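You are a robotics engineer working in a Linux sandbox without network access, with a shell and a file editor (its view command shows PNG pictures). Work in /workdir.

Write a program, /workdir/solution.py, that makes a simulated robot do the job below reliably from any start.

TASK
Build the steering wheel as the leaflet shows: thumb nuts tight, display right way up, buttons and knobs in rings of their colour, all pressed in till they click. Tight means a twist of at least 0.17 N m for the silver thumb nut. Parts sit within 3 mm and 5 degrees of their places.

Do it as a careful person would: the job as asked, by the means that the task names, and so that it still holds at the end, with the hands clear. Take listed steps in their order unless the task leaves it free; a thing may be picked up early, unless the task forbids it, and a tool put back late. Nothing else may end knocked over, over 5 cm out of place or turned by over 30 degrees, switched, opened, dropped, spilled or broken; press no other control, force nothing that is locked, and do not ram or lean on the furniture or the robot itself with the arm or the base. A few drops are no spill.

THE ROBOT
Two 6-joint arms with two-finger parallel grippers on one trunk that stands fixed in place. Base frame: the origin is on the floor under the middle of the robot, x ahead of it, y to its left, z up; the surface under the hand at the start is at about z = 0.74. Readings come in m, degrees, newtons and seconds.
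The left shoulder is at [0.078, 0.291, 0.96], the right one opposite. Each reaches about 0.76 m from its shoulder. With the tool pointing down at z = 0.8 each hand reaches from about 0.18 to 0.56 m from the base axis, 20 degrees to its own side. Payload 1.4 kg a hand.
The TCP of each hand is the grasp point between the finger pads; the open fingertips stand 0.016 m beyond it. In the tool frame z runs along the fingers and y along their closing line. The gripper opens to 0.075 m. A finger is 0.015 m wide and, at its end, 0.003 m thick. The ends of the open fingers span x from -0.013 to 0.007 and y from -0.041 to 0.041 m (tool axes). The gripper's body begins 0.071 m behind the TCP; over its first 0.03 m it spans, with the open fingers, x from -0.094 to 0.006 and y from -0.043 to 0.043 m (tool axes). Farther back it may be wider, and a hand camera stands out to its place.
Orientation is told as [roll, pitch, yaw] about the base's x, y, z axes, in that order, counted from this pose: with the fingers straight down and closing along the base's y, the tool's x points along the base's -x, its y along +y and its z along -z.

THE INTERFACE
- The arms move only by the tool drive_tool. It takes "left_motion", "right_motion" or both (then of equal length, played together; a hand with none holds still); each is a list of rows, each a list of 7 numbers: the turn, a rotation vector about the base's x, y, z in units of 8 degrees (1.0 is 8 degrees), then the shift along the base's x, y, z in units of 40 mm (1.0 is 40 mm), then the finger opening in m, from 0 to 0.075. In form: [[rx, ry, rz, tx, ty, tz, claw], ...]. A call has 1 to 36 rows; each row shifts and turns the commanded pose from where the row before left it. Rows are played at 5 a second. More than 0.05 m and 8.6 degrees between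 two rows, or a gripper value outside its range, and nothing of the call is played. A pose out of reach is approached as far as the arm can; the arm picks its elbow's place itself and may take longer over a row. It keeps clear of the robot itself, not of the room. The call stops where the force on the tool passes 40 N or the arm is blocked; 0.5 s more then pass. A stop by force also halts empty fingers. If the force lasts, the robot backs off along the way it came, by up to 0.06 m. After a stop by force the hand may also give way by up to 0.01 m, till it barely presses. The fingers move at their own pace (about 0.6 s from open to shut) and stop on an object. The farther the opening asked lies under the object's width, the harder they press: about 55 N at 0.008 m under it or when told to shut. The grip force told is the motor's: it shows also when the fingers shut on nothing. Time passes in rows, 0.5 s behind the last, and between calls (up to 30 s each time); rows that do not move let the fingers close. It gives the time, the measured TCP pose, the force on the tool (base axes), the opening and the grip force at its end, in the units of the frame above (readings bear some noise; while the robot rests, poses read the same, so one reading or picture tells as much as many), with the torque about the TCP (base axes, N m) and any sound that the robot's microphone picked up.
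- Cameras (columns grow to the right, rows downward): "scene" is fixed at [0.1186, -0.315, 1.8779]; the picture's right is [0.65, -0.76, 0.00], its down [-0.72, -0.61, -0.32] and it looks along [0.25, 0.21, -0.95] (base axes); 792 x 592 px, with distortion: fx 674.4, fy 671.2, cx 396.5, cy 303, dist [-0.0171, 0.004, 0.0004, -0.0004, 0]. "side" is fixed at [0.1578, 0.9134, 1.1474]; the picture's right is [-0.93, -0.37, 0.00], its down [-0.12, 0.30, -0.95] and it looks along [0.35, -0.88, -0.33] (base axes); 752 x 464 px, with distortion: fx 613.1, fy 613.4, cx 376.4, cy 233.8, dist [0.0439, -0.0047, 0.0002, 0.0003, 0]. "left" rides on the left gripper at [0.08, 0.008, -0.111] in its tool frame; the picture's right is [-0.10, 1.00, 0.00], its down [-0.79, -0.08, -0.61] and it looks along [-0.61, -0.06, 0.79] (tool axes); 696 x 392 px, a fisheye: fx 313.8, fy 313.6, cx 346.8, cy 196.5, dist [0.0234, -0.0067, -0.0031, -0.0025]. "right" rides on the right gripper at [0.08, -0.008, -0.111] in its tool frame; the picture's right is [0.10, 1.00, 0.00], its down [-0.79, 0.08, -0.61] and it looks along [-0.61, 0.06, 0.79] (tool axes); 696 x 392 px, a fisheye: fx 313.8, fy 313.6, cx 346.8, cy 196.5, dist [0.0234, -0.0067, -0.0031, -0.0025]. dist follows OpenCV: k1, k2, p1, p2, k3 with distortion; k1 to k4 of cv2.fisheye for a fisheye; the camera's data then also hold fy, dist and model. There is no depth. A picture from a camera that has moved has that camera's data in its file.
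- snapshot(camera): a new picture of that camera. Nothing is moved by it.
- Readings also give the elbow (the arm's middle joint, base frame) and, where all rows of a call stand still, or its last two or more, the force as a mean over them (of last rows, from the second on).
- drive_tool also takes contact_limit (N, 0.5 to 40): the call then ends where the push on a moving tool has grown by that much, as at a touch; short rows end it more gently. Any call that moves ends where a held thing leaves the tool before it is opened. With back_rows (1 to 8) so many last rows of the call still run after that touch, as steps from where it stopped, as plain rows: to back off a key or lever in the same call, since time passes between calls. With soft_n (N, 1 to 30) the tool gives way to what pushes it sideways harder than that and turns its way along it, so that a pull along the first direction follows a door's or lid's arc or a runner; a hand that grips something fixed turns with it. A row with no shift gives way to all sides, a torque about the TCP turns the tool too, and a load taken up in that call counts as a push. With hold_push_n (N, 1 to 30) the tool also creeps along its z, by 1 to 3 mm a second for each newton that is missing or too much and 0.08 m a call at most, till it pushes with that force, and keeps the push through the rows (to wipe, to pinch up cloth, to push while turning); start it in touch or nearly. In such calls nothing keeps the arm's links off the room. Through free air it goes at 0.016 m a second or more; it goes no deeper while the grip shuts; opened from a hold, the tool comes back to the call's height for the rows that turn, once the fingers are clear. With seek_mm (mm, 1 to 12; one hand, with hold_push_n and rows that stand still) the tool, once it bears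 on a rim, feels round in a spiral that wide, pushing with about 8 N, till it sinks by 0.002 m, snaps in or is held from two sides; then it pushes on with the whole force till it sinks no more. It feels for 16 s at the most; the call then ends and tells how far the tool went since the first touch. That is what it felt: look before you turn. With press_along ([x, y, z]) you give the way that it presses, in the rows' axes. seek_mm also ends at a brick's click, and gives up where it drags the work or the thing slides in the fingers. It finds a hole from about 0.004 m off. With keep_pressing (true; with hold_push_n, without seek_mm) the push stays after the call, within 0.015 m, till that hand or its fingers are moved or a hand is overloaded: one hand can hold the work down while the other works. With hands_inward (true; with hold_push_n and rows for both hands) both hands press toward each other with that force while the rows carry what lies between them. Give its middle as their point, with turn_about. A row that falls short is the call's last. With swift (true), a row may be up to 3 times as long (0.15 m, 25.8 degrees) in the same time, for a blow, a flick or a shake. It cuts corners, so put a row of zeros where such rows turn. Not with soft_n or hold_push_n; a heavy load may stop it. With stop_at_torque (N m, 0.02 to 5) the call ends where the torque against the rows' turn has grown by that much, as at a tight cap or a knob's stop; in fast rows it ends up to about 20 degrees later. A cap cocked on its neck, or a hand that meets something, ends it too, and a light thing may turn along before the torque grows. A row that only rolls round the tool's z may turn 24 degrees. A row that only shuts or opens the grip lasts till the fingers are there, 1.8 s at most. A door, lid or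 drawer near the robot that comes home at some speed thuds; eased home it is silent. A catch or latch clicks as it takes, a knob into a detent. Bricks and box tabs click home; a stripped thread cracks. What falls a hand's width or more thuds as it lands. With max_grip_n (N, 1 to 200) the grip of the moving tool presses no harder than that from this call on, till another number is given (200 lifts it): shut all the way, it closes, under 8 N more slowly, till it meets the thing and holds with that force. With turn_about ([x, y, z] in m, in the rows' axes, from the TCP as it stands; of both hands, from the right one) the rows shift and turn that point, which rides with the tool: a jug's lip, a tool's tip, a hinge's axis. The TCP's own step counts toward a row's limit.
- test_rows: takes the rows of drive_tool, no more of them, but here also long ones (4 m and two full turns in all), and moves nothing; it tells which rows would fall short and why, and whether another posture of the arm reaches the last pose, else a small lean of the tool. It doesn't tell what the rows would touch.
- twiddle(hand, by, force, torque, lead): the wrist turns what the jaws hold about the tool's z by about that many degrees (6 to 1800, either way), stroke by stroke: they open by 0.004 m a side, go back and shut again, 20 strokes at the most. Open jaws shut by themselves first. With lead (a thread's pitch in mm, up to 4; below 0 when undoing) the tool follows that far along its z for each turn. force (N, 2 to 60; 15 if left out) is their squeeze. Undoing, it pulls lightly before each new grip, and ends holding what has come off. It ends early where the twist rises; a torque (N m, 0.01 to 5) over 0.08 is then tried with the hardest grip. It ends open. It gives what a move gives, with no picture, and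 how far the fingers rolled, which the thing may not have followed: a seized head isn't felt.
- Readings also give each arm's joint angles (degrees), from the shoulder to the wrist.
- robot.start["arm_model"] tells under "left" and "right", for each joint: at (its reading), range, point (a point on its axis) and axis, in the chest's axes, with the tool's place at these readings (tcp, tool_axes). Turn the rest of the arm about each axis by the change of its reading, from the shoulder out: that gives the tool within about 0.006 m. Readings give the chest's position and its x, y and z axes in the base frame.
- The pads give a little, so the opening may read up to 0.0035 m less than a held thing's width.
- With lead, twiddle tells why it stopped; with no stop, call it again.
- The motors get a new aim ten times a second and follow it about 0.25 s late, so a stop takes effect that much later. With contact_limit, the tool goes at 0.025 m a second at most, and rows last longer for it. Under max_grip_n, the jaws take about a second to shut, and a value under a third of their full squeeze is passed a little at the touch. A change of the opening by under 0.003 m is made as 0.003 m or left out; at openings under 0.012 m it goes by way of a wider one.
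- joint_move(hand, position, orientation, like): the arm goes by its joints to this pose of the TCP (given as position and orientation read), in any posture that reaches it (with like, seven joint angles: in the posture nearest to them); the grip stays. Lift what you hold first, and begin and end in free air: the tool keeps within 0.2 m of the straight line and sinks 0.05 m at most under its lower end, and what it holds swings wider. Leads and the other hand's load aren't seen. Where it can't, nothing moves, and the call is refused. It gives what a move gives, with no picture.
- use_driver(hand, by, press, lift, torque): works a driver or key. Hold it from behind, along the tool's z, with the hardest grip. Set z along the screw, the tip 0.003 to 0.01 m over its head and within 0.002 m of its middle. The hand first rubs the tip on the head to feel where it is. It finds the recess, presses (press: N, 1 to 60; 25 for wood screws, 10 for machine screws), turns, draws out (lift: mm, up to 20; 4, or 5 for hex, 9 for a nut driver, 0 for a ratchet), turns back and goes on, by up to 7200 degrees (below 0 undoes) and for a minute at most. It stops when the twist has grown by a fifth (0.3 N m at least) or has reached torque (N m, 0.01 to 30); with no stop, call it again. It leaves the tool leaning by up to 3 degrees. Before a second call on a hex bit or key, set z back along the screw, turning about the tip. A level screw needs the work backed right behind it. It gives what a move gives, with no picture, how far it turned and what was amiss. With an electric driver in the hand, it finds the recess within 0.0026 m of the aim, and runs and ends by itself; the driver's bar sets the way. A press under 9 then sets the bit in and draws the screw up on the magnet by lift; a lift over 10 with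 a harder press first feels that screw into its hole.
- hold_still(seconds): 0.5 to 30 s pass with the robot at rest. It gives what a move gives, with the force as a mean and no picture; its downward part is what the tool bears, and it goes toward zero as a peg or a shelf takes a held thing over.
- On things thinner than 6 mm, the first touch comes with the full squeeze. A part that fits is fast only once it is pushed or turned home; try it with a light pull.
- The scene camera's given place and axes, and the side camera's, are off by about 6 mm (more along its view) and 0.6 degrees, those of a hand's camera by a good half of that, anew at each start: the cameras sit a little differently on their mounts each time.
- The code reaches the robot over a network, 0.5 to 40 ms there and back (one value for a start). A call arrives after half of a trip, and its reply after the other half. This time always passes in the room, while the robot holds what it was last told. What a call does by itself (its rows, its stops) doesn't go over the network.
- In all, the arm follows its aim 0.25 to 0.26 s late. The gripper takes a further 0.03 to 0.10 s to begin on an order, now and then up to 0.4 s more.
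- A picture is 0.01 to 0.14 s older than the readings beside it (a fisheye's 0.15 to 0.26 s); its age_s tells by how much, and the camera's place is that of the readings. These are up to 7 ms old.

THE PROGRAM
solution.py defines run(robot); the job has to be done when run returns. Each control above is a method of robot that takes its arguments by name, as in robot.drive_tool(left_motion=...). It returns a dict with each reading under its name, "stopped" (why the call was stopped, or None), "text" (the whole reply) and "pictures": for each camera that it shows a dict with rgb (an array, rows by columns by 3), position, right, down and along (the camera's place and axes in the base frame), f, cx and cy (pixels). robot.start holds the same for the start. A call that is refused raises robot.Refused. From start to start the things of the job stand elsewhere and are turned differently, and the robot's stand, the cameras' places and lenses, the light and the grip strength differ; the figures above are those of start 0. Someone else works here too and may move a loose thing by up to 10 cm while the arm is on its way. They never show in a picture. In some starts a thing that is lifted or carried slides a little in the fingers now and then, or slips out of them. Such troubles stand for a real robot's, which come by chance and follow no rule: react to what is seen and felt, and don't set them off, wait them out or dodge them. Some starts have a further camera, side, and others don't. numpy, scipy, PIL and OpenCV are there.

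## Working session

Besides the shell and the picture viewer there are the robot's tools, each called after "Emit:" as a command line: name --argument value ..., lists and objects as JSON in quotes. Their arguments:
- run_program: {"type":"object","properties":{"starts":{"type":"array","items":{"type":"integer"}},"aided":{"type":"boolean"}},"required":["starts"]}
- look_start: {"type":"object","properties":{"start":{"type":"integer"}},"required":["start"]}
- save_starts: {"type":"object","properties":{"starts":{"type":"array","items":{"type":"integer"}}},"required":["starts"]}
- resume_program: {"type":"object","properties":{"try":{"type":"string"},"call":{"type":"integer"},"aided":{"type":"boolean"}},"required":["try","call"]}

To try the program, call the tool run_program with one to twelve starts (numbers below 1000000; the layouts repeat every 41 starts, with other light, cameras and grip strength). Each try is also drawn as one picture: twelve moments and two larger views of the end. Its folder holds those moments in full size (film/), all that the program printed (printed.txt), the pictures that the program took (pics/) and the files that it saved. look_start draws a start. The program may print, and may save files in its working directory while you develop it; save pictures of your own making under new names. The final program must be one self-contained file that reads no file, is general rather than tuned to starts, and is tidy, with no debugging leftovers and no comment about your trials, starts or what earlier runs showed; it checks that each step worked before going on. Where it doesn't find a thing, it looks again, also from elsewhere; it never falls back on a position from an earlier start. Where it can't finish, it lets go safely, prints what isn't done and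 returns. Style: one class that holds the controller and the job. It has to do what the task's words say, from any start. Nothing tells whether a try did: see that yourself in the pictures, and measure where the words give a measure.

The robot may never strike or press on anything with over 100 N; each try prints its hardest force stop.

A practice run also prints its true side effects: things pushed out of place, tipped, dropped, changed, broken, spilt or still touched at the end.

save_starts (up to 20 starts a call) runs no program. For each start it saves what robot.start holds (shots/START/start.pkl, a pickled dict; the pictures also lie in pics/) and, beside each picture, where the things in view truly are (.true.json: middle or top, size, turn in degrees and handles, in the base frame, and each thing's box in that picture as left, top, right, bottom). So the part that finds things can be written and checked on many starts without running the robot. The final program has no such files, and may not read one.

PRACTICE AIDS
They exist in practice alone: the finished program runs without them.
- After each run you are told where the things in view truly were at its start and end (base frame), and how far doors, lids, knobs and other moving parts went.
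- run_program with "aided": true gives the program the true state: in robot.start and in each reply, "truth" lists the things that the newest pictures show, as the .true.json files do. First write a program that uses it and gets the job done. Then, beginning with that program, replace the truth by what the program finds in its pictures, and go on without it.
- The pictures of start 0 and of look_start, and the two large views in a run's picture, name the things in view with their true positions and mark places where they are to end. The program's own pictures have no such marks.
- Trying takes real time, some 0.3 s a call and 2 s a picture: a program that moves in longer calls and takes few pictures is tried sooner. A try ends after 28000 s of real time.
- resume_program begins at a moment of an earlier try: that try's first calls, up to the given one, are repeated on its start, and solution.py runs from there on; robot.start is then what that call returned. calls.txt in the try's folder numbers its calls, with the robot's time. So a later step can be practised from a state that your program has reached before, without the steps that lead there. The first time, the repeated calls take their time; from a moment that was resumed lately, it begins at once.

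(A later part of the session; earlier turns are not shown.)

```bash
cd /workdir; cat src/p5_parts.py
```

```text
# ---------------------------------------------------------------- the things of the job
# The jig's frame has its origin on the table under the hub, x to the right and y away from the robot.
# A part's frame has its origin on the face that comes to rest, with z up.

TABLE = 0.74
STUDS = ((27, 10), (-27, 10), (0, -26))
STUD_TIP = 82
DARK = np.array([-0.7, -0.7, -0.7])
SILVER = ((0.8, 0.8, 1.2), (-7, 0, 7))
WOOD = (5, 0, -5)
RINGS = {"white": (-62, 36), "blue": (62, 36), "yellow": (-65, 72), "orange": (65, 72), "red": (-98, 62),
         "green": (98, 62), "purple": (-54, -36), "gold": (54, -36)}
KNOBS = ("purple", "gold")
BUTTONS = tuple(colour for colour in RINGS if colour not in KNOBS)
CLICKING = ("button", "knob", "display", "grip")
RING_CONTRAST = {"red": (2, 0, 0), "yellow": (0.9, 0.9, 0), "white": (0.5, 0.5, 0.5), "green": (0, 2, 0),
                 "orange": (1.4, 0, 0), "blue": (0, 0, 2), "purple": (1, 0, 1.5), "gold": (0.9, 0.9, 0)}
CAP_CONTRAST = {"red": (2, -2, 0), "yellow": (0.7, 0.7, -1.4), "white": SILVER, "green": (-2, 2, 0),
                "orange": (1.3, 0, -1.3), "blue": (-1, 0, 1), "purple": (0, -1.5, 1.5), "gold": (0.7, 0.7, -1.4)}
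LIGHT_GROUNDS = ("bench", "wood", "white", "red")
ANY_TURN = tuple(range(0, 360, 15))
RING_DISCS = [prism(circle(x, y, 8, 8), 3, 4) for x, y in RINGS.values()]
NUT_OVERTURNED = shift(z=12.5 * MM) @ spin("y", 180)


def holes(centres, radius, z, contrast=(-1, -1, -1)):
    return [mark(circle(x, y, radius), z, contrast, 0.005) for x, y in centres]


def box_outline(half_x, half_y, radius):
    return rounded(rectangle(radius - half_x, half_x - radius, radius - half_y, half_y - radius), radius)


def turned_body(profile, contrast):
    """A convex body of revolution from pairs of radius and height."""
    return solid(np.concatenate([at_height(circle(0, 0, radius), z) for radius, z in profile]), contrast, 0.005)


def lying(height, axis="y", tilt=0.0, odds=1.0):
    """A way to rest on a level top, and how readily it is believed."""
    return shift(z=height * MM) @ spin(axis, tilt), odds


def holds(places, lows, pitches=np.arange(-28, 57, 4)):
    """Tool poses for these pinches at all pitches, with the fingers' lowest point at each of the heights; the first is the best."""
    index, low, pitch = combinations(range(len(places)), lows, pitches)
    x, y, yaw, width, slant = np.array([(*middle, *more) for middle, *more in places])[index.astype(int)].T
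    leans = tool_pose((0, 0, 0), yaw, pitch) @ pose(-PAD)
    return {"poses": shift(x * MM, y * MM, low * MM - lowest(leans, FINGER_TIPS)) @ leans, "widths": width * MM,
            "fault": slant / 50 + np.hypot(x, y) / 400 + (pitch - 8) ** 2 / 4000 + (low != lows[0]), "lying": np.zeros(len(x), bool)}


def some(ways, chosen):
    return {key: column[chosen] for key, column in ways.items()}


def overhang(ways):
    """How far the fingertips of these holds reach under the part's lower face."""
    return np.maximum(abs(ways["poses"][:, 2, 1]) * ways["widths"] / 2 - lowest(ways["poses"], FINGER_TIPS), 0.0)


def one_way(T, width):
    return {"poses": T[None], "widths": np.array([width])}


def corner_holds(outline, low):
    """Pinches from each corner of a rounded triangle to the side that lies opposite, square to it or at a slant."""
    points, places = along_loop(at_height(outline, 0), 0.5)[0][:, :2], []
    for (corner, facing), slant in itertools.product(zip(STUDS, (-53.1, 53.1, 0)), range(-24, 25, 8)):
        frame = spin("z", facing + slant)[:2, :2]
        across, along = ((points - corner) @ frame).T
        near, far = along[abs(across) < 7].min(), along[abs(across) < 7].max()
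        if far - near < 66:
            places += [(corner + frame[:, 1] * (near + far) / 2, facing + slant + flip, far - near, slant ** 2 / 8) for flip in (0, 180)]
    return holds(places, [low])


def round_holds(radius, height, low):
    """Ways to hold a round part that stands, and one that lies with its x downward; the steepest of these can seat it."""
    yaw, pitch = np.array([(0, pitch) for pitch in range(54, 111, 4)] + [(180, -pitch) for pitch in range(46, 103, 4)]).T
    leans, steep = tool_pose((0, 0, 0), yaw, pitch), (0 < pitch) & (pitch < 78)
    tips, z = carry(leans, FINGER_TIPS), height / 2 * MM - carry(leans, [PAD])[:, 0, 2]
    z = np.where(steep, np.maximum(z, 1.2 * MM - tips[..., 2].min(1)), z)
    on_its_side = {"poses": shift((radius - 1.8) * MM - tips[..., 0].max(1), 0, z) @ leans, "widths": np.full(len(z), 2 * radius * MM),
                   "fault": 0.3 + steep * (pitch - 58) ** 2 / 400, "lying": np.ones(len(z), bool)}
    return joined(holds([((0, 0), yaw, 2 * radius, 0) for yaw in ANY_TURN], [low]), on_its_side)


def long_holds(width):
    return holds([((x, 0), yaw, width, abs(x)) for x in (0, -12, 12) for yaw in (0, 180)], [2.5])


def flat_holds(thickness):
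    """Pinches on the top and between the pins of a long part that lies on its side."""
    poses = shift(z=thickness / 2 * MM) @ spin("x", np.array([90, 90, -90, -90])) @ tool_pose((0, 0, 0), np.array([0, 180, 0, 180]), 0) @ pose(-PAD)
    return {"poses": poses, "widths": np.full(4, thickness * MM), "fault": np.zeros(4), "lying": np.ones(4, bool)}


def leaning_holds(width, height, overlap=4.5):
    """Pinches from the foot of a block's near side to its far upper edge, for a hand that leans to reach far.
    A slight lean does not last, for the fingers turn the block square."""
    roll, yaw, pitch, skew, short = combinations(range(4, 23, 2), (0, 180), (24, 30, 36, 40, 44, 48, 50, 53), (0, 4, 8), (0, 13, 25))
    cos, sin = np.cos(np.radians(roll)), np.sin(np.radians(roll))
    foot = np.minimum((height * cos - width * sin - overlap) / cos, 2.5)
    near, far = np.maximum(foot, 0) * sin - width / 2 * cos, width / 2 * cos + height * sin
    poses = spin("x", roll) @ shift(0, (near + far) / 2 * MM, (width / 2 * sin + foot * cos) * MM) @ touching(tool_pose((0, 0, 0), yaw, pitch))
    ahead = np.sign(poses[:, 0, 2])
    return {"poses": shift(-ahead * short * MM) @ spin("z", skew * ahead) @ poses, "widths": (far - near + skew / 8) * MM,
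            "fault": 0.2 + (roll < 8) + (roll / 25) ** 2 + (pitch - 8) ** 2 / 8000 + skew / 100 + (short / 50) ** 2, "lying": np.zeros(len(roll), bool)}


def joined(*tables):
    return {key: np.concatenate([ways[key] for ways in tables]) for key in tables[0]}


def skin_of(item):
    """Points all over a small part; a long one is taken without its pins."""
    if is_round(item):
        corners = corners_of(item["shape"])
        return np.linspace(corners, corners * (1, 1, 0) + item["core"], 4).reshape(-1, 3)
    corners = item["shape"][0]["points"]
    section = corners[ConvexHull(corners[:, 1:]).vertices] * (0, 1, 1)
    section = np.concatenate([section, along_loop(section, 3 * MM)[0]])
    return np.linspace(*(section + (sign * (corners[:, 0].max() - 3 * MM), 0, 0) for sign in (1, -1)), 45).reshape(-1, 3)


def rough_holds(item, T, floor):
    """Pinches on a part at T from any side and at a slant, as deep as the floor lets them go."""
    long, skin = is_long(item), skin_of(item)
    yaw, pitch, roll, outward = combinations(range(0, 360, 6 if long else 12), (-32, -16, 0, 16, 30, 38, 44, 49), range(-40, 41, 4), range(1 + long))
    poses = inverse(T) @ tool_pose(carry(T, item["core"]), yaw, pitch, roll) @ pose(-PAD)
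    line = abs(poses[:, :3, 1])
    along, up = np.degrees(np.arctan2(line[:, [0, 2]].T, [np.hypot(line[:, 1], line[:, 2]), np.hypot(line[:, 1], line[:, 0] * (not long))]))
    poses[:, 0, 3] -= outward * np.sign(poses[:, 0, 2]) * np.maximum(skin[:, 0].max() - (10 + 0.5 * along) * MM, 0.0)
    fault = (pitch - 8) ** 2 / 4000 + roll ** 2 / 1500 + 0.2 * outward
    fit, overturned = np.maximum(*(joint_room(arm_angles(hand, T @ poses @ shift(z=-0.035))) for hand in HANDS)) > -4, T[2, 2] < -0.75
    if long:
        between_pins = (up > 78) & (along < 10) & (outward == 0) & (0 <= pitch) & (pitch <= 30) & item["holds"]["lying"].any()
        fit &= (along < (30 if floor > TABLE else 54)) & ((up < item["slant"]) | between_pins)
        fault += (along / (18 if floor > TABLE else 45)) ** 2 + 2 * (up / item["slant"]) ** 2 * ~between_pins
        fault += overturned * np.where((outward > 0) & (pitch > 40), (along / 15) ** 2 - pitch / 25, 1.0)
    else:
        fit &= (pitch < -30) | (pitch > 40) | (not overturned)
        fault += np.minimum(up, 90 - up) / 90
    best = np.flatnonzero(fit)[np.argsort(fault[fit])[:3000]]
    poses, fault, leans = poses[best], fault[best], T @ poses[best]
    x, y, z = np.moveaxis(carry(inverse(poses), skin).astype(np.float32), -1, 0)
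    lifts = unit(leans[:, 2, :3] * (1, 0, 1))
    across = (unit(poses[:, :3, 1] * (not long, 1, 1)) @ skin.T).astype(np.float32)

    def reaches(values, rise):
        """The extremes of these values among the points that the fingers cover when they have risen by so much."""
        u, w = x - (rise * lifts[:, 0])[:, None], 15.5 * MM - z + (rise * lifts[:, 2])[:, None]
        covered = (w > np.maximum(0.2 * (4.5 * MM - u), 0)) & (u < 7 * MM) & (u > -4 * MM - 0.87 * w)
        return np.array([np.where(covered, sign * values, -1.0).max(1) for sign in (1, -1)])

    rise = 0.0
    for _ in range(2):
        sides = reaches(y, rise - 1 * MM)
        widths, middles = sides.sum(0), (sides[0] - sides[1]) / 2
        tips = lowest(leans @ shift(y=middles), FINGER_TIPS) - abs(leans[:, 2, 1]) * opening_for(leans, widths) / 2
        rise = np.maximum(floor - 0.5 * MM - tips, 0.0) / np.linalg.norm(leans[:, 2, :3:2], axis=1)
    missed = [(np.array([across.max(1), -across.min(1)]) - reaches(across, rise + margin * MM)).max(0) / MM for margin in (2.0, 5.0)]
    ways = {"poses": poses @ pose(rise[:, None] * lifts) @ shift(y=middles), "widths": widths, "fault": fault + 0.15 * np.minimum(missed[1], 4)}
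    return some(ways, (widths < WIDE_OPEN - 0.007) & (missed[0] < 1.5))


def thing(name, shape, paint, around, rests, turns=(0,), **more):
    """A thing's edges, its colours, points just off it, its ways to rest and the turns that leave it the same."""
    return {"name": name, "shape": shape, "paint": paint, "halo": around, "turns": turns,
            "rests": [T for T, _ in rests], "odds": [odds for _, odds in rests], "proud": 0.0, "lay": [0], "clear": 0.68, "shows": 0.5, **more}


def jig():
    base, hub, label = rectangle(-139.8, 139.8, -85.1, 39.5), circle(0, 0, 37, 48), rectangle(-30.3, 30.3, -82.9, -69.4)
    shape = [wall(base, 0, 7, ((-2.2, 0, 1.2), (-3, 0, 3))), mark(label, 7, (1.6, 0.4, -0.6)), wall(hub, 34, 40, SILVER, 0.012),
             prism(base, 0, 6.8), prism(circle(0, 0, 36.5), 34, 39.8), prism(circle(0, 0, 27), 7, 34)]
    shape += [prism(circle(x, -52.4, 6), 7, 58, ((1.5, 1, 0), (-5, 0, 6))) for x in (-105.4, 105.4)]
    shape += [prism(circle(x, y, 3, 8), 40, STUD_TIP) for x, y in STUDS]
    shape += [prism(circle(x, y, 6.5, 8), 7, 10) for x in (-128, 128) for y in (-74, 28)]
    paint = [patch(base, 7, "grey", 1, 4, [circle(0, 0, 50), label]), patch(hub, 40, "white", 0.6)]
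    spikes = np.array([(x, y, STUD_TIP) for x, y in STUDS] + [(x, -52.4, 58) for x in (-105.4, 105.4)]) * MM
    return thing("jig", shape, paint, halo(base, 3, (6, 12, 20)), [lying(0)], top=(base, 7, "grey"), spikes=spikes, clear=0.58)


def board(name, half_x, half_y, height, radius, centres, sockets, covered=()):
    """A wooden board with holes that parts stand in."""
    outline = rectangle(-half_x, half_x, -half_y, half_y)
    shape = [prism(outline, 0, height, WOOD, 0.02)] + holes(centres, radius, height)
    return thing(name, shape, [patch(outline, height, "wood", 1, 3, covered)], halo(outline, height / 2, (7, 13, 22)),
                 [lying(0)], top=(outline, height, "wood"),
                 sockets=[(kind, shift(x * MM, y * MM, height * MM) @ spin("z", yaw)) for kind, x, y, yaw in sockets])


def rack():
    centres = [(x, 0) for x in range(-120, 121, 48)]
    return board("rack", 140, 20, 18, 6.3, centres, [("button", x, y, 0) for x, y in centres])


def tray():
    centres = [(-95, 20), (-95, -20), (-37, 20), (-37, -20), (35, 32), (85, 32), (30, -32), (90, -32)]
    sockets = [("grip", -95, 0, 90), ("grip", -37, 0, 90), ("display", 60, 32, 0), ("knob", 30, -32, 0), ("knob", 90, -32, 0)]
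    return board("tray", 120, 60, 12, 3.8, centres, sockets, [rectangle(15, 105, 5, 60)])


def leaflet():
    sheet, rest = rectangle(-210, 210, 0, 297), lying(3, "x", 60)
    panels = [rectangle(112, 190, 18, 68), rectangle(20, 85, 28, 68), rectangle(-185, -125, 212, 232), rectangle(125, 178, 216, 238)]
    bench, _, _ = patch(rectangle(-210, 210, -30, 0), 1, "bench")
    paint = [patch(panel, 0, "dark") for panel in panels] + [patch(sheet, 0, "paper", 2, 4, panels)]
    return thing("leaflet", [prism(sheet, -4, 0, SILVER, 0.02)], paint + [(carry(inverse(rest[0]), bench), "bench", 2)],
                 halo(panels[0], 0, 12), [rest], ground="paper", clear=0.44)


def paddle_bar():
    outline = mirrored([(8.8, -37.7), (14.3, -35.3), (34.1, -18.6), (39.2, -15.1), (46.6, -12.8), (76, -10), (78.3, -32.8),
                        (80.9, -34.9), (95.3, -30.4), (97.8, -22.8), (97.9, 24.8), (95.4, 32.7), (81.7, 37), (78.4, 36.3),
                        (76.5, 16.5), (37.4, 22)])
    pieces = (rectangle(-98, -77, -34, 36), rectangle(77, 98, -34, 36), rectangle(-77, 77, -11, 19),
              np.array([(-38, -11), (-10, -37), (10, -37), (38, -11)]))
    shape = [wall(outline, 0, 4, (-0.9, 0, 0.9), 0.012)] + holes(STUDS, 3.45, 4, (1.2, 0, -1.2))
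    lobes = [((x, y), yaw, 20, 0) for x in (-87.5, 87.5) for y in (-23, 27) for yaw in (90, -90)]
    return thing("paddle bar", shape + [prism(piece, 0.5, 3.9) for piece in pieces], [patch(outline, 4, "blue")],
                 halo(outline, 2, (4, 8)), [lying(22), lying(0, odds=0.8)], kind="plate", depth=(STUD_TIP - 40) * MM, seat=shift(z=40 * MM),
                 holds=holds(lobes, [-5, 0.7]), lay=[], blocks=rectangle(-62, 62, -31, 31))


def wheel_plate():
    outline = mirrored([(39.4, -61.8), (74.8, -62), (88.6, -63.2), (100.5, -65.7), (110.5, -67.4), (119.8, -63.4), (128, -56.7),
                        (130.3, -44.9), (130.9, -9.3), (130.2, 28.2), (128.1, 52.1), (121.5, 66.7), (112.2, 80.4),
                        (97.2, 85.7), (78.8, 89.1), (39.4, 89.7)])
    shape, paint = [wall(outline, 0, 4, DARK), prism(outline * 0.98, 0.5, 3.9)], [patch(outline, 4, "rubber", 1, 4)]
    for colour, (x, y) in RINGS.items():
        outer, inner = (14.5, 10.9) if colour in KNOBS else (11.25, 7.4)
        contrast = np.array(RING_CONTRAST[colour])
        shape += [mark(circle(x, y, outer, 32), 4, contrast), mark(circle(x, y, inner, 32), 4, -contrast)]
        paint.append((at_height(circle(x, y, (outer + inner) / 2, 10), 4) * MM, colour, 0.06))
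    rims = [((x, -8), yaw, 29.5, 0) for x in (-115, 115) for yaw in (90, -90)]
    return thing("wheel plate", shape, paint, halo(outline, 2, (5, 10, 18)), [lying(22), lying(0, odds=0.8)], top=(outline, 4, "black"),
                 kind="plate", depth=(STUD_TIP - 58) * MM, seat=shift(z=58 * MM), holds=holds(rims, [-5, 0.7]), lay=[],
                 blocks=rectangle(-57, 57, -61, 61), clear=0.57)


def triangle(name, colour, height, seat, low):
    """A three-cornered plate. A silver one shows white only where it faces up, for its upright faces mirror the bench."""
    outline, silver = rounded(STUDS, 9.25, 24), colour == "white"
    shape = [mark(outline, height, SILVER, 0.008), prism(outline, 0, height)] if silver else [prism(outline, 0, height, (1.2, -1.2, 0), 0.008)]
    on_edge = [(shift(z=gap * MM) @ spin("x", 90) @ spin("z", yaw), 0.65) for gap, yaw in ((19.3, 180), (24.9, 53.1), (24.9, -53.1))]
    item = thing(name, shape + holes(STUDS, 3.35, height), [patch(outline, height, colour, 1, 2, [circle(*stud, 3) for stud in STUDS])],
                 halo(outline, height * 0.7, 6), [lying(0), *on_edge * (not silver)], top=(outline, height, colour), kind="plate",
                 depth=(STUD_TIP - seat) * MM, seat=shift(z=seat * MM), holds=corner_holds(outline, low))
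    if not silver:
        return item
    corners, rims = at_height(np.array(STUDS), 0), []
    for start, end in zip(corners, np.roll(corners, -1, 0)):
        side = np.array([start, end, end + height * UP, start + height * UP]) + 9.25 * np.cross(unit(end - start), UP)
        rims.append({**shape[0], "points": side * MM})
    return with_second_look(item, [(np.concatenate([halo(outline, z, 0.5) for z in (3, height - 3)]), "paper", 1)],
                            [(T, 1.15) for T, _ in on_edge], shape=shape[1:] + rims,
                            halo=np.concatenate([halo(outline, z, 0)[::2] for z in (-6, height + 6)]))


def thumb_nut(number):
    outline = circle(0, 0, 11.22, 24)
    shape = [mark(outline, 12.5, SILVER, 0.005), prism(outline, 0, 12.5)] + holes([(0, 0)], 3.04, 12.5)
    paint = [patch(outline, 12.5, "white", 1, 1.5, [circle(0, 0, 3.5)]), patch(circle(0, 0, 1.6), 12.2, "dark", 0.4, 0)]
    return thing(f"thumb nut {number + 1}", shape, paint, halo(outline, 8, 7), [lying(0), lying(11, "y", 90, 0.75)], ANY_TURN,
                 kind="nut", depth=12 * MM, proud=6 * MM, seat=shift(*np.r_[STUDS[number], 70] * MM), holds=round_holds(11, 12.5, 2.5),
                 core=6.3 * MM * UP, lay=[0, 1], shows=0.8, like_a_ring=True)


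def with_second_look(item, paint, rests, **more):
    """A part that shows other colours when it lies upside down, or on another ground."""
    return {**item, "second look": {**item, "paint": paint, "rests": [T for T, _ in rests], "odds": [odds for _, odds in rests], **more}}


def button(colour):
    shape = [turned_body([(8.88, 0), (8.88, 9.1), (6, 12.55)], CAP_CONTRAST[colour]),
             turned_body([(4.6, -11.9), (5.48, -10.9), (5.48, 0)], (-1, -1, 0))]
    item = thing(colour + " button", shape, [(ball(6, 6.5), colour, 1), (ball(3.3, -7.5), "dark", 0.5)], ball(17, 6.5),
                 [lying(9, "y", 90), lying(8.6, "y", 73), lying(12.1, odds=0.85)], ANY_TURN,
                 kind="button", depth=12 * MM, proud=1 * MM, seat=shift(*np.r_[RINGS[colour], 62] * MM), holds=round_holds(9, 9.3, 2),
                 core=4.7 * MM * UP)
    near_side = np.concatenate([at_height(circle(0, 0, 7.3)[7:14], z) for z in (0.5, 4, 7.5)]) * MM
    paint = [(near_side, colour.replace("white", "paper"), 1), (ball(3.8, -7), "dark", 0.7)]
    return with_second_look(item, paint, [lying(13.1, "y", 180)], halo=ball(18, 3), like_a_ring=True)


def knob(colour):
    shape = [turned_body([(11.1, 0), (11.1, 11.3), (8.6, 14)], CAP_CONTRAST[colour]), prism(circle(0, 0, 4, 8), -8, 0)]
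    return thing(colour + " knob", shape, [patch(circle(0, 0, 11), 7, colour)], ball(20, 7),
                 [lying(8), lying(11.1, "y", 90, 0.8), lying(8.4, "y", 49, 0.8), lying(14, "y", 180, 0.85)], ANY_TURN,
                 kind="knob", depth=8 * MM, proud=1 * MM, seat=shift(*np.r_[RINGS[colour], 62] * MM), holds=round_holds(11, 11.3, 2.5),
                 core=5.7 * MM * UP, lay=[0, 1])


def display():
    outline, screen = box_outline(41, 21.5, 3), rectangle(-35.1, 35.1, -16.15, 10.75)
    shape = [prism(outline, 0, 15.5, (-0.7, -0.7, 0), 0.025), {**mark(screen, 15.5, (0, 1, 0), 0.006), "swells": 0.0}]
    paint = [patch(screen, 15.5, "screen"), patch(outline, 15.5, "dark", 1, 1.2, [screen])]
    on_edge = [lying(21.5, "x", tilt, 0.7) for tilt in (90, -90)]
    item = thing("display", shape + [prism(circle(x, 0, 3, 8), -8, 0) for x in (-25, 25)], paint, halo(outline, 10, 5),
                 [lying(8), lying(7.3, "x", 23, 0.9), lying(7.3, "x", -23, 0.9), *on_edge],
                 kind="display", depth=8 * MM, proud=1.5 * MM, seat=shift(0, 62 * MM, 62 * MM),
                 holds=joined(long_holds(44), leaning_holds(44, 16), flat_holds(15.5)), core=8 * MM * UP, slant=23, pins=25)
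    return with_second_look(item, [patch(outline, 0, "rubber", 1, 3)], [lying(15.5, "x", 180, 0.7), *on_edge], seen_on=LIGHT_GROUNDS)


def grip(side):
    corner = 5.7 * unit(np.array([(1, 0, 0), (0, 1, 0), (0, 0, 1), (1, 1, 1), *itertools.permutations((0.87, 0.5, 0))]))
    body = np.concatenate([(corner + (40.7, 8.3, 3.5)) * signs for signs in itertools.product((1, -1), repeat=3)]) + 9.2 * UP
    shape = [solid(body, ((-3.2, 0, 2.5), (1.2, 1.2, 1.2)), 0.008)] + [prism(circle(x, 0, 2.8, 8), -8, 0, DARK, 0.003) for x in (-20, 20)]
    outline = box_outline(46, 14, 3)
    paint = [patch(outline, 9.2, "rubber", 1, 3), (np.array([(x, 0, z) for x in (-20, 20) for z in (-3.5, -6)]) * MM, "rubber", 0.2)]
    rests = [lying(8), lying(7.6, "x", 42, 0.95), lying(14, "x", 90, 0.95), lying(18.4, "x", 180, 0.85)]
    item = thing(side + " grip", shape, paint, halo(outline, 9.2, 7), rests, (0, 180),
                 kind="grip", depth=8 * MM, proud=1.5 * MM, seat=shift(-116 * MM * side_of(side), -10 * MM, 62 * MM) @ spin("z", 90),
                 holds=joined(long_holds(28), flat_holds(18.4)), core=9.2 * MM * UP, slant=50, pins=20, seen_on=LIGHT_GROUNDS, shows=0.8)
    return with_second_look(item, [patch(outline, 9.2, "slate", 1, 3)], rests, seen_on=("black",))


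def make_fixtures():
    return [jig(), rack(), tray(), leaflet()]


def make_parts():
    """The parts in the leaflet's order, each with its seat on the jig and the ways to hold it."""
    plates = [paddle_bar(), triangle("spacer", "white", 14, 44, 3), wheel_plate(), triangle("clamp plate", "red", 8, 62, 1.2)]
    return (plates + [thumb_nut(number) for number in range(3)] + [button(colour) for colour in BUTTONS]
            + [knob(colour) for colour in KNOBS] + [display()] + [grip(side) for side in HANDS])


def shape_at(item, T):
    """The edges that a thing shows at a pose."""
    return item.get("second look", item)["shape"] if abs(T[2, 2]) < 0.3 else item["shape"]


def corners_of(shape):
    return np.concatenate([feature["points"] for feature in shape])


def middle_of(item):
    return item["paint"][0][0].mean(0)


def is_round(item):
    return item["turns"] is ANY_TURN


def is_long(item):
    return "core" in item and not is_round(item)


def facing(item, poses, eye):
    """These poses of a thing; a long part is rolled about its core to face the eye."""
    if not is_long(item):
        return poses
    _, y, z = (np.einsum("ij,ijk->ik", eye - poses[:, :3, 3], poses[:, :3, :3]) - item["core"]).T
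    return poses @ pose(item["core"]) @ spin("x", np.degrees(np.arctan2(-y, z))) @ pose(-item["core"])


def lies(item, T):
    """Whether a round part is on its side."""
    return is_round(item) & (abs(T[..., 2, 2]) < 0.75)


def alike(item, A, B):
    """Whether two poses of a thing are much the same."""
    agreement = (A[:3, :3] * (B @ spin("z", item["turns"]))[:, :3, :3]).sum(2)
    return (np.linalg.norm(carry(A, middle_of(item)) - carry(B, middle_of(item))) < 0.018
            and ((agreement[:, 0] > 0.8) & (agreement[:, 2] > 0.975)).any())


def squared(item, T, width):
    """A part's pose T in the tool's frame once the fingers have shut to this width; None if that fits none of its holds."""
    ways = item["holds"]
    misfit = abs(ways["widths"] - 1 * MM - width)
    if misfit.min() > 2 * MM:
        return None
    if is_round(item):
        T = T @ spin("z", heading(T[1, :2]) - 90)
        T = T @ spin("z", 180 * (T[2, 0] < 0))
    lines = ways["poses"][:, :3, 1] @ T[:3, :3].T
    apart = np.linalg.norm(carry(T @ ways["poses"], [PAD])[:, 0] - PAD, axis=1)
    best = np.argmin(np.arccos(np.clip(lines[:, 1], -1, 1)) + 10 * apart + 0.25 * (misfit / MM) ** 2)
    if is_long(item) and unit(T[1, 1:3]) @ unit(ways["poses"][best, 1:3, 1]) < 0.55:
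        return None
    axis = np.cross(lines[best], (0, 1, 0))
    T = pose(PAD, turn(unit(axis) * math.atan2(np.linalg.norm(axis), lines[best, 1]))) @ pose(-PAD) @ T
    return shift(y=-(T @ ways["poses"][best])[1, 3]) @ T


def boxes_of(shape, T):
    """Boxes around the solids of a shape."""
    yaw, faces = heading(T[:3, 1]), [T[:3, 2]] * int(0.1 < T[2, 2] < 0.9999)
    return [box_around(carry(T, feature["points"]), yaw, faces) for feature in shape if feature["kind"] == "solid"]
```

```bash
cd /workdir; cat src/p6_find.py
```

```text
# ---------------------------------------------------------------- finding things by their colours
# A tint is the logarithm of brightness, of red over green and of green over blue, less those of the bench.

TINT_AXES = np.array([[1 / 3, 1, 0], [1 / 3, -1, 1], [1 / 3, 0, -1]], np.float32)
TINTS = {"bench": ((-0.1, 0, 0), (0.35, 0.04, 0.06)), "wood": ((-0.2, 0.17, 0.22), (0.3, 0.07, 0.1)),
         "white": ((0.12, -0.075, -0.17), (0.3, 0.05, 0.07)), "grey": ((-0.6, -0.14, -0.28), (0.3, 0.08, 0.12)),
         "black": ((-1.1, -0.07, -0.19), (0.3, 0.08, 0.12)), "screen": ((0, -0.2, -0.06), (0.35, 0.06, 0.09)),
         "red": ((-0.75, 0.95, -0.08), (0.35, 0.25, 0.15)), "yellow": ((-0.5, 0.14, 0.88), (0.35, 0.1, 0.25)),
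         "green": ((-0.68, -0.69, 0.33), (0.35, 0.25, 0.2)),
         "orange": ((-0.53, 0.51, 0.44), (0.35, 0.14, 0.18)), "blue": ((-0.57, -0.45, -0.73), (0.35, 0.16, 0.2)),
         "purple": ((-0.59, 0.38, -0.95), (0.35, 0.18, 0.28))}
IN_SOCKET, LEANING, SOCKET_ODDS = -1, -2, 1.25
GRID_STEP = 3 * MM
GRID = np.stack(np.meshgrid(np.arange(-0.05, 0.95, GRID_STEP), np.arange(-0.9, 0.7, GRID_STEP), [TABLE]), -1)[:, :, 0]


def seen_at(view, image, points):
    """What an image of the view holds at these points of the room."""
    return sample(image, to_pixels(view["picture"], carry(inverse(view["camera"]), points)))


def tints_of(view):
    tints = np.log(view["image"] + 0.03) @ TINT_AXES
    points = GRID[40:-60:4, 70:-60:4]
    samples = seen_at(view, tints, points).reshape(-1, 3)
    areas = seen_at(view, view["open"], points).ravel() / np.linalg.norm(points.reshape(-1, 3) - view["camera"][:3, 3], axis=1) ** 3
    bench = np.array([-0.55, 0.13, 0.3])
    for width in (2.0, 1.5, 1.0, 0.7, 0.5, 0.5):
        weights = areas * np.exp(-0.5 * (((samples - bench) / (width * np.array([0.3, 0.04, 0.06]))) ** 2).sum(1)) + 1e-30
        bench = weights @ samples / weights.sum()
    return tints - bench.astype(np.float32)


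def colours_of(view):
    """For each colour, an image of how surely each pixel shows it."""
    if "colours" not in view:
        tints = tints_of(view)
        likeness = {name: np.exp(-0.5 * (((tints - mean) / width) ** 2).sum(2)) for name, (mean, width) in TINTS.items()}
        total = sum(likeness.values()) + 0.01
        maps = {name: (view["open"] * image / total).astype(np.float32) for name, image in likeness.items()}
        maps["dark"] = np.clip(-2.5 * tints[..., 0] - 0.6, 0, 1) * (maps["grey"] + maps["black"] + maps["bench"] + maps["white"])
        maps["paper"] = maps["white"] + maps["grey"] / 2
        maps["rubber"] = maps["grey"] + maps["black"]
        maps["slate"] = maps["rubber"] * np.clip((cv2.GaussianBlur(tints[..., 0], (0, 0), 1.0) + 0.88) / 0.15, 0, 1)
        golden = np.clip((cv2.GaussianBlur(tints[..., 1], (0, 0), 1.0) - 0.09) / 0.06, 0, 1) / 2
        maps["gold"], maps["yellow"] = maps["yellow"] * (0.5 + golden), maps["yellow"] * (1 - golden)
        view["colours"] = maps
    return view["colours"]


def paint_score(view, item, poses, floors, grounds):
    """How well a view shows a thing's colours at these poses, on floors of these heights and colours."""
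    def project(points, frames=poses):
        points = carry(frames, points)
        return to_pixels(view["picture"], carry(inverse(view["camera"]), points)), points[..., 2] > floors[:, None]

    colours, matching, seen, whole = colours_of(view), 0.0, 1e-6, 1e-6
    for points, colour, weight in item["paint"]:
        pixels, showing = project(points)
        weights = showing * weight / len(points)
        matching += (sample(colours[colour], pixels) * weights).sum(1)
        seen, whole = seen + (sample(view["open"], pixels) * weights).sum(1), whole + weights.sum(1)
    pixels, _ = project(item["halo"], facing(item, poses, view["camera"][:3, 3]))
    around, ground = sample(view["open"], pixels).sum(1) + 1e-6, sample(colours["bench"], pixels).sum(1)
    for colour in set(grounds) - {"bench"}:
        ground += sample(colours[colour], pixels).sum(1) * (grounds == colour)
    spill = sample(colours[item["paint"][0][1]], pixels).sum(1) / around
    in_sight = np.minimum(np.minimum(seen / whole, around / pixels.shape[1]) / 0.55, 1.0)
    return (matching / seen - spill) * np.minimum(0.5 + ground / around, 1.0) * in_sight ** 0.7


def pins_shown(view, item, T):
    """How plainly a long part's dark pins show where they would at this pose, from 0 to 1."""
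    points = np.array([(side * item["pins"], 0, z) for side in (1, -1) for z in (-1.5, -3.5, -5.5, -7.5)]) * MM
    pin, *beside = np.log(seen_at(view, view["image"], carry(T @ shift(np.array([0, -8, 8]) * MM), points)).mean(-1) + 0.03)
    shows = ~hidden(carry(inverse(T), view["camera"][:3, 3]), points, item["shape"][0]["planes"], 0.0)
    return np.clip(((np.minimum(*beside) - pin) * shows).reshape(2, -1).max(1).min() / 0.25, 0, 1)


def stem_shown(view, item, T, ground):
    """From -1 to 1, whether a knob's stem shows where it would at this pose: before its cap, or dark on a light ground."""
    eye, points, cap = carry(inverse(T), view["camera"][:3, 3]), ball(2.2, 0) * (1, 1, 1.4) - 4 * MM * UP, item["shape"][0]["planes"]
    colour, dark = (seen_at(view, colours_of(view)[name], carry(T, points)) for name in (item["paint"][0][1], "dark"))
    signs = np.where(hidden(eye, 2 * points - eye, cap, 0.0), 1 - 2 * colour, (dark - 0.4) * (ground in ("bench", "wood")))
    return (signs * ~hidden(eye, points, cap, 0.0)).mean()


def bench_top(view):
    """The cells of the grid that lie well within the bench's outline in a view of all of it."""
    bench = cv2.morphologyEx((seen_at(view, colours_of(view)["bench"], GRID) > 0.5).astype(np.uint8), cv2.MORPH_OPEN, np.ones((5, 5)))
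    top = cv2.fillConvexPoly(np.zeros_like(bench), cv2.convexHull(np.argwhere(bench)[:, ::-1].astype(np.int32)), 1) if bench.any() else bench
    return cv2.erode(top, np.ones((9, 9)))


def in_line_with(view, points, decoys):
    """Whether the lines of sight through these points meet one of the decoys on their way down to the bench."""
    eye = view["camera"][:3, 3]
    ends = eye + (points - eye) * np.clip((TABLE + 0.012 - eye[2]) / (points[:, 2:] - eye[2]), 1.0, 3.0)
    return np.any([hidden(eye, ends, planes, 0.0) for planes in decoys] + [np.zeros(len(points), bool)], axis=0)


def blobs(view, item, size, near, decoys):
    """The places a little over the bench behind which a patch of the thing's colour and size shows."""
    points, cells = GRID + 0.012 * UP, size / GRID_STEP
    flat = seen_at(view, colours_of(view)[item["paint"][0][1]], points)
    flat = cv2.morphologyEx(flat, cv2.MORPH_TOPHAT, np.ones((int(1.8 * cells) | 1,) * 2))
    strength = cv2.GaussianBlur(flat, (0, 0), 0.35 * cells) - cv2.GaussianBlur(flat, (0, 0), 0.9 * cells)
    peaks = (strength >= cv2.dilate(strength, np.ones((int(cells) | 1,) * 2))) & (strength > 0.04)
    if near is not None:
        peaks &= np.linalg.norm(points[..., :2] - near[0][:2], axis=2) < near[1] + size
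    if view["name"] == "scene":
        strength *= np.maximum(bench_top(view), 0.0 if "seat" in item else 0.4)
    places = points[peaks & (strength > 0)][np.argsort(-strength[peaks & (strength > 0)])]
    return places[~in_line_with(view, places, decoys)][:12]


def top_under(point, tops):
    """The height and the colour of what lies under a point."""
    found = [(T[2, 3] + height * MM, colour) for T, (outline, height, colour) in tops
             if cv2.pointPolygonTest(outline.astype(np.float32), tuple(carry(inverse(T), point)[:2] / MM), False) >= 0]
    return max(found, default=(TABLE, "bench"))


def centre_of(sighting):
    return carry(sighting["pose"], middle_of(sighting["item"]))


def is_hidden(sighting, screens):
    """Whether what was sighted would be behind one of these solids, or stand in one as only a nut on its stud does."""
    if sighting["rest"] == IN_SOCKET and sighting["item"]["kind"] == "nut":
        return False
    eye, centre = sighting["view"]["camera"][:3, 3], centre_of(sighting)
    points = np.array([np.r_[centre, 1], np.r_[centre[:2], sighting["floor"] + 4 * MM, 1]])
    return any(hidden(eye, centre[None], planes, 0.0)[0] or (planes @ points.T).max(0).min() < 1.5 * MM for planes in screens)


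def first_guesses(view, item, places, tops):
    """A thing in all its rests and turns on the lines of sight to these places: pose, floor, its colour, and rest."""
    eye, guesses = view["camera"][:3, 3], []
    for place, (rest, resting) in itertools.product(places, enumerate(item["rests"])):
        centre = carry(resting, middle_of(item))
        yaws = (heading(eye - place),) if is_round(item) and abs(resting[2, 2]) > 0.99 else ANY_TURN
        for floor in {TABLE, *(T[2, 3] + top[1] * MM for T, top in tops)}:
            point = eye + (place - eye) * (floor + centre[2] - eye[2]) / (place[2] - eye[2])
            height, ground = top_under(point, tops)
            if height == floor and ground in item.get("seen_on", (ground,)):
                guesses += [(shift(*point[:2], floor) @ spin("z", yaw) @ shift(*-centre[:2]) @ resting,
                             floor, item.get("ground", ground), rest) for yaw in yaws]
    return guesses


def sightings(view, item, tops=(), sockets=(), near=None, decoys=()):
    """The likeliest poses of a thing in a view, best first: it rests on the bench or on a top, or stands in a socket."""
    middle, size = middle_of(item), np.linalg.norm(item["halo"] - item["halo"].mean(0), axis=1).mean()
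    guesses = first_guesses(view, item, blobs(view, item, size, near, decoys), tops)
    guesses += [(T, T[2, 3], top_under(T[:3, 3], tops)[1], IN_SOCKET) for T in sockets]
    if not guesses:
        return []
    poses, floors, grounds, rests = (np.array(column) for column in zip(*guesses))
    axes = np.concatenate([np.zeros((1, 3)), np.eye(3), -np.eye(3)])
    rounds = [(np.array(list(itertools.product(np.linspace(-0.7, 0.7, 5 if size > 0.06 else 0), np.linspace(-0.7, 0.7, 5), [0]))
                        + [(0, 0, 0)]), 0.1)]
    rounds += [(axes * stride, min(0.04 / stride, 0.7)) for stride in np.geomspace(0.25, 0.02, 16)]
    for (moves, alike), keep in zip(rounds, np.geomspace(240, 30, len(rounds)).astype(int)):
        tried = np.repeat(poses[:, None], len(moves), axis=1)
        pivots, free = poses[:, :3, :3] @ middle, (rests != IN_SOCKET) | (moves.max() < 0.06)
        across = unit((poses[:, :3, 1] - poses[:, :3, 2] / 100) * (1, 1, 0))
        for index, (x, y, yaw) in enumerate(moves):
            twist = turn(UP * yaw)
            tried[free, index, :3, :3] = twist @ poses[free, :3, :3]
            tried[free, index, :3, 3] += (pivots - pivots @ twist.T + size * (x * np.cross(across, UP) + y * across))[free]
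        scores = paint_score(view, item, tried.reshape(-1, 4, 4), floors.repeat(len(moves)), grounds.repeat(len(moves)))
        scores = scores.reshape(len(poses), -1) * np.array(item["odds"] + [SOCKET_ODDS])[rests, None]
        order = np.argsort(-scores.max(1))[:2 * keep]
        poses, scores = tried[order, scores.argmax(1)[order]], scores.max(1)[order]
        floors, grounds, rests = floors[order], grounds[order], rests[order]
        centres = poses[:, :3, :3] @ middle + poses[:, :3, 3]
        same = (np.linalg.norm(centres[:, None] - centres, axis=2) < size / 3) & (rests[:, None] == rests)
        same &= np.einsum("aij,bij->ab", poses[:, :3, :3], poses[:, :3, :3]) > 1 + 2 * math.cos(alike)
        order = np.flatnonzero(~np.tril(same, -1).any(1))[:keep]
        poses, scores, floors, grounds, rests = poses[order], scores[order], floors[order], grounds[order], rests[order]
    scores *= (rests == IN_SOCKET) | ~in_line_with(view, carry(poses, [middle])[:, 0], decoys * ("seat" in item))
    return [{"item": item, "view": view, "pose": T, "paint": score, "rest": rest, "floor": floor, "ground": ground}
            for T, score, rest, floor, ground in zip(poses, scores, rests, floors, grounds) if score > 0.25]


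def leaning(sighting, random):
    """The same sighting as the colours show it best if the thing leans on something."""
    view, item, poses = sighting["view"], sighting["item"], sighting["pose"][None]
    corners, floors, grounds = corners_of(item["shape"]), np.full(300, sighting["floor"]), np.full(300, sighting["ground"])
    strides = np.r_[np.linalg.norm(corners, axis=1).max() * np.array([0.12, 0.12, 0]), 0.25, 0.25, 0.15]
    for scale in np.geomspace(1, 0.06, 18):
        poses = np.array([nudge(T, random.normal(0, scale, 6) * strides) for T in np.resize(poses, (300, 4, 4))])
        rays = poses[:, :3, 3] - view["camera"][:3, 3]
        rises = np.maximum(floors - lowest(poses, corners), random.normal(0, 0.015 * scale, 300))
        poses[:, :3, 3] += rays * (rises / rays[:, 2])[:, None]
        scores = paint_score(view, item, poses, floors, grounds)
        poses = poses[np.argsort(-scores)[:20]]
    return {**sighting, "pose": poses[0], "paint": 0.9 * scores.max(), "rest": LEANING}


def with_edges(sighting, screens, reach):
    """A sighting whose pose is fitted to the edges, with a score for its colours and those."""
    view, item, tilt = sighting["view"], sighting["item"], 4 if sighting["rest"] == LEANING else 0.1
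    fit = fit_shape(view, item["shape"], sighting["pose"], spread_of(3, 3, tilt, tilt, tilt, 4), screens, reach)
    edges = 0.5 + 0.5 * min(fit["share"], 1.0)
    if is_long(item):
        edges *= edges * (1 + 0.35 * pins_shown(view, item, fit["pose"]))
    elif item.get("kind") == "knob":
        edges *= 1 + 0.5 * stem_shown(view, item, fit["pose"], sighting["ground"])
    if is_round(item) and sighting["ground"] == "black" and sighting["rest"] != IN_SOCKET:
        edges *= min(edges, 1.0)
    return {**sighting, **fit, "score": sighting["paint"] * edges}
```

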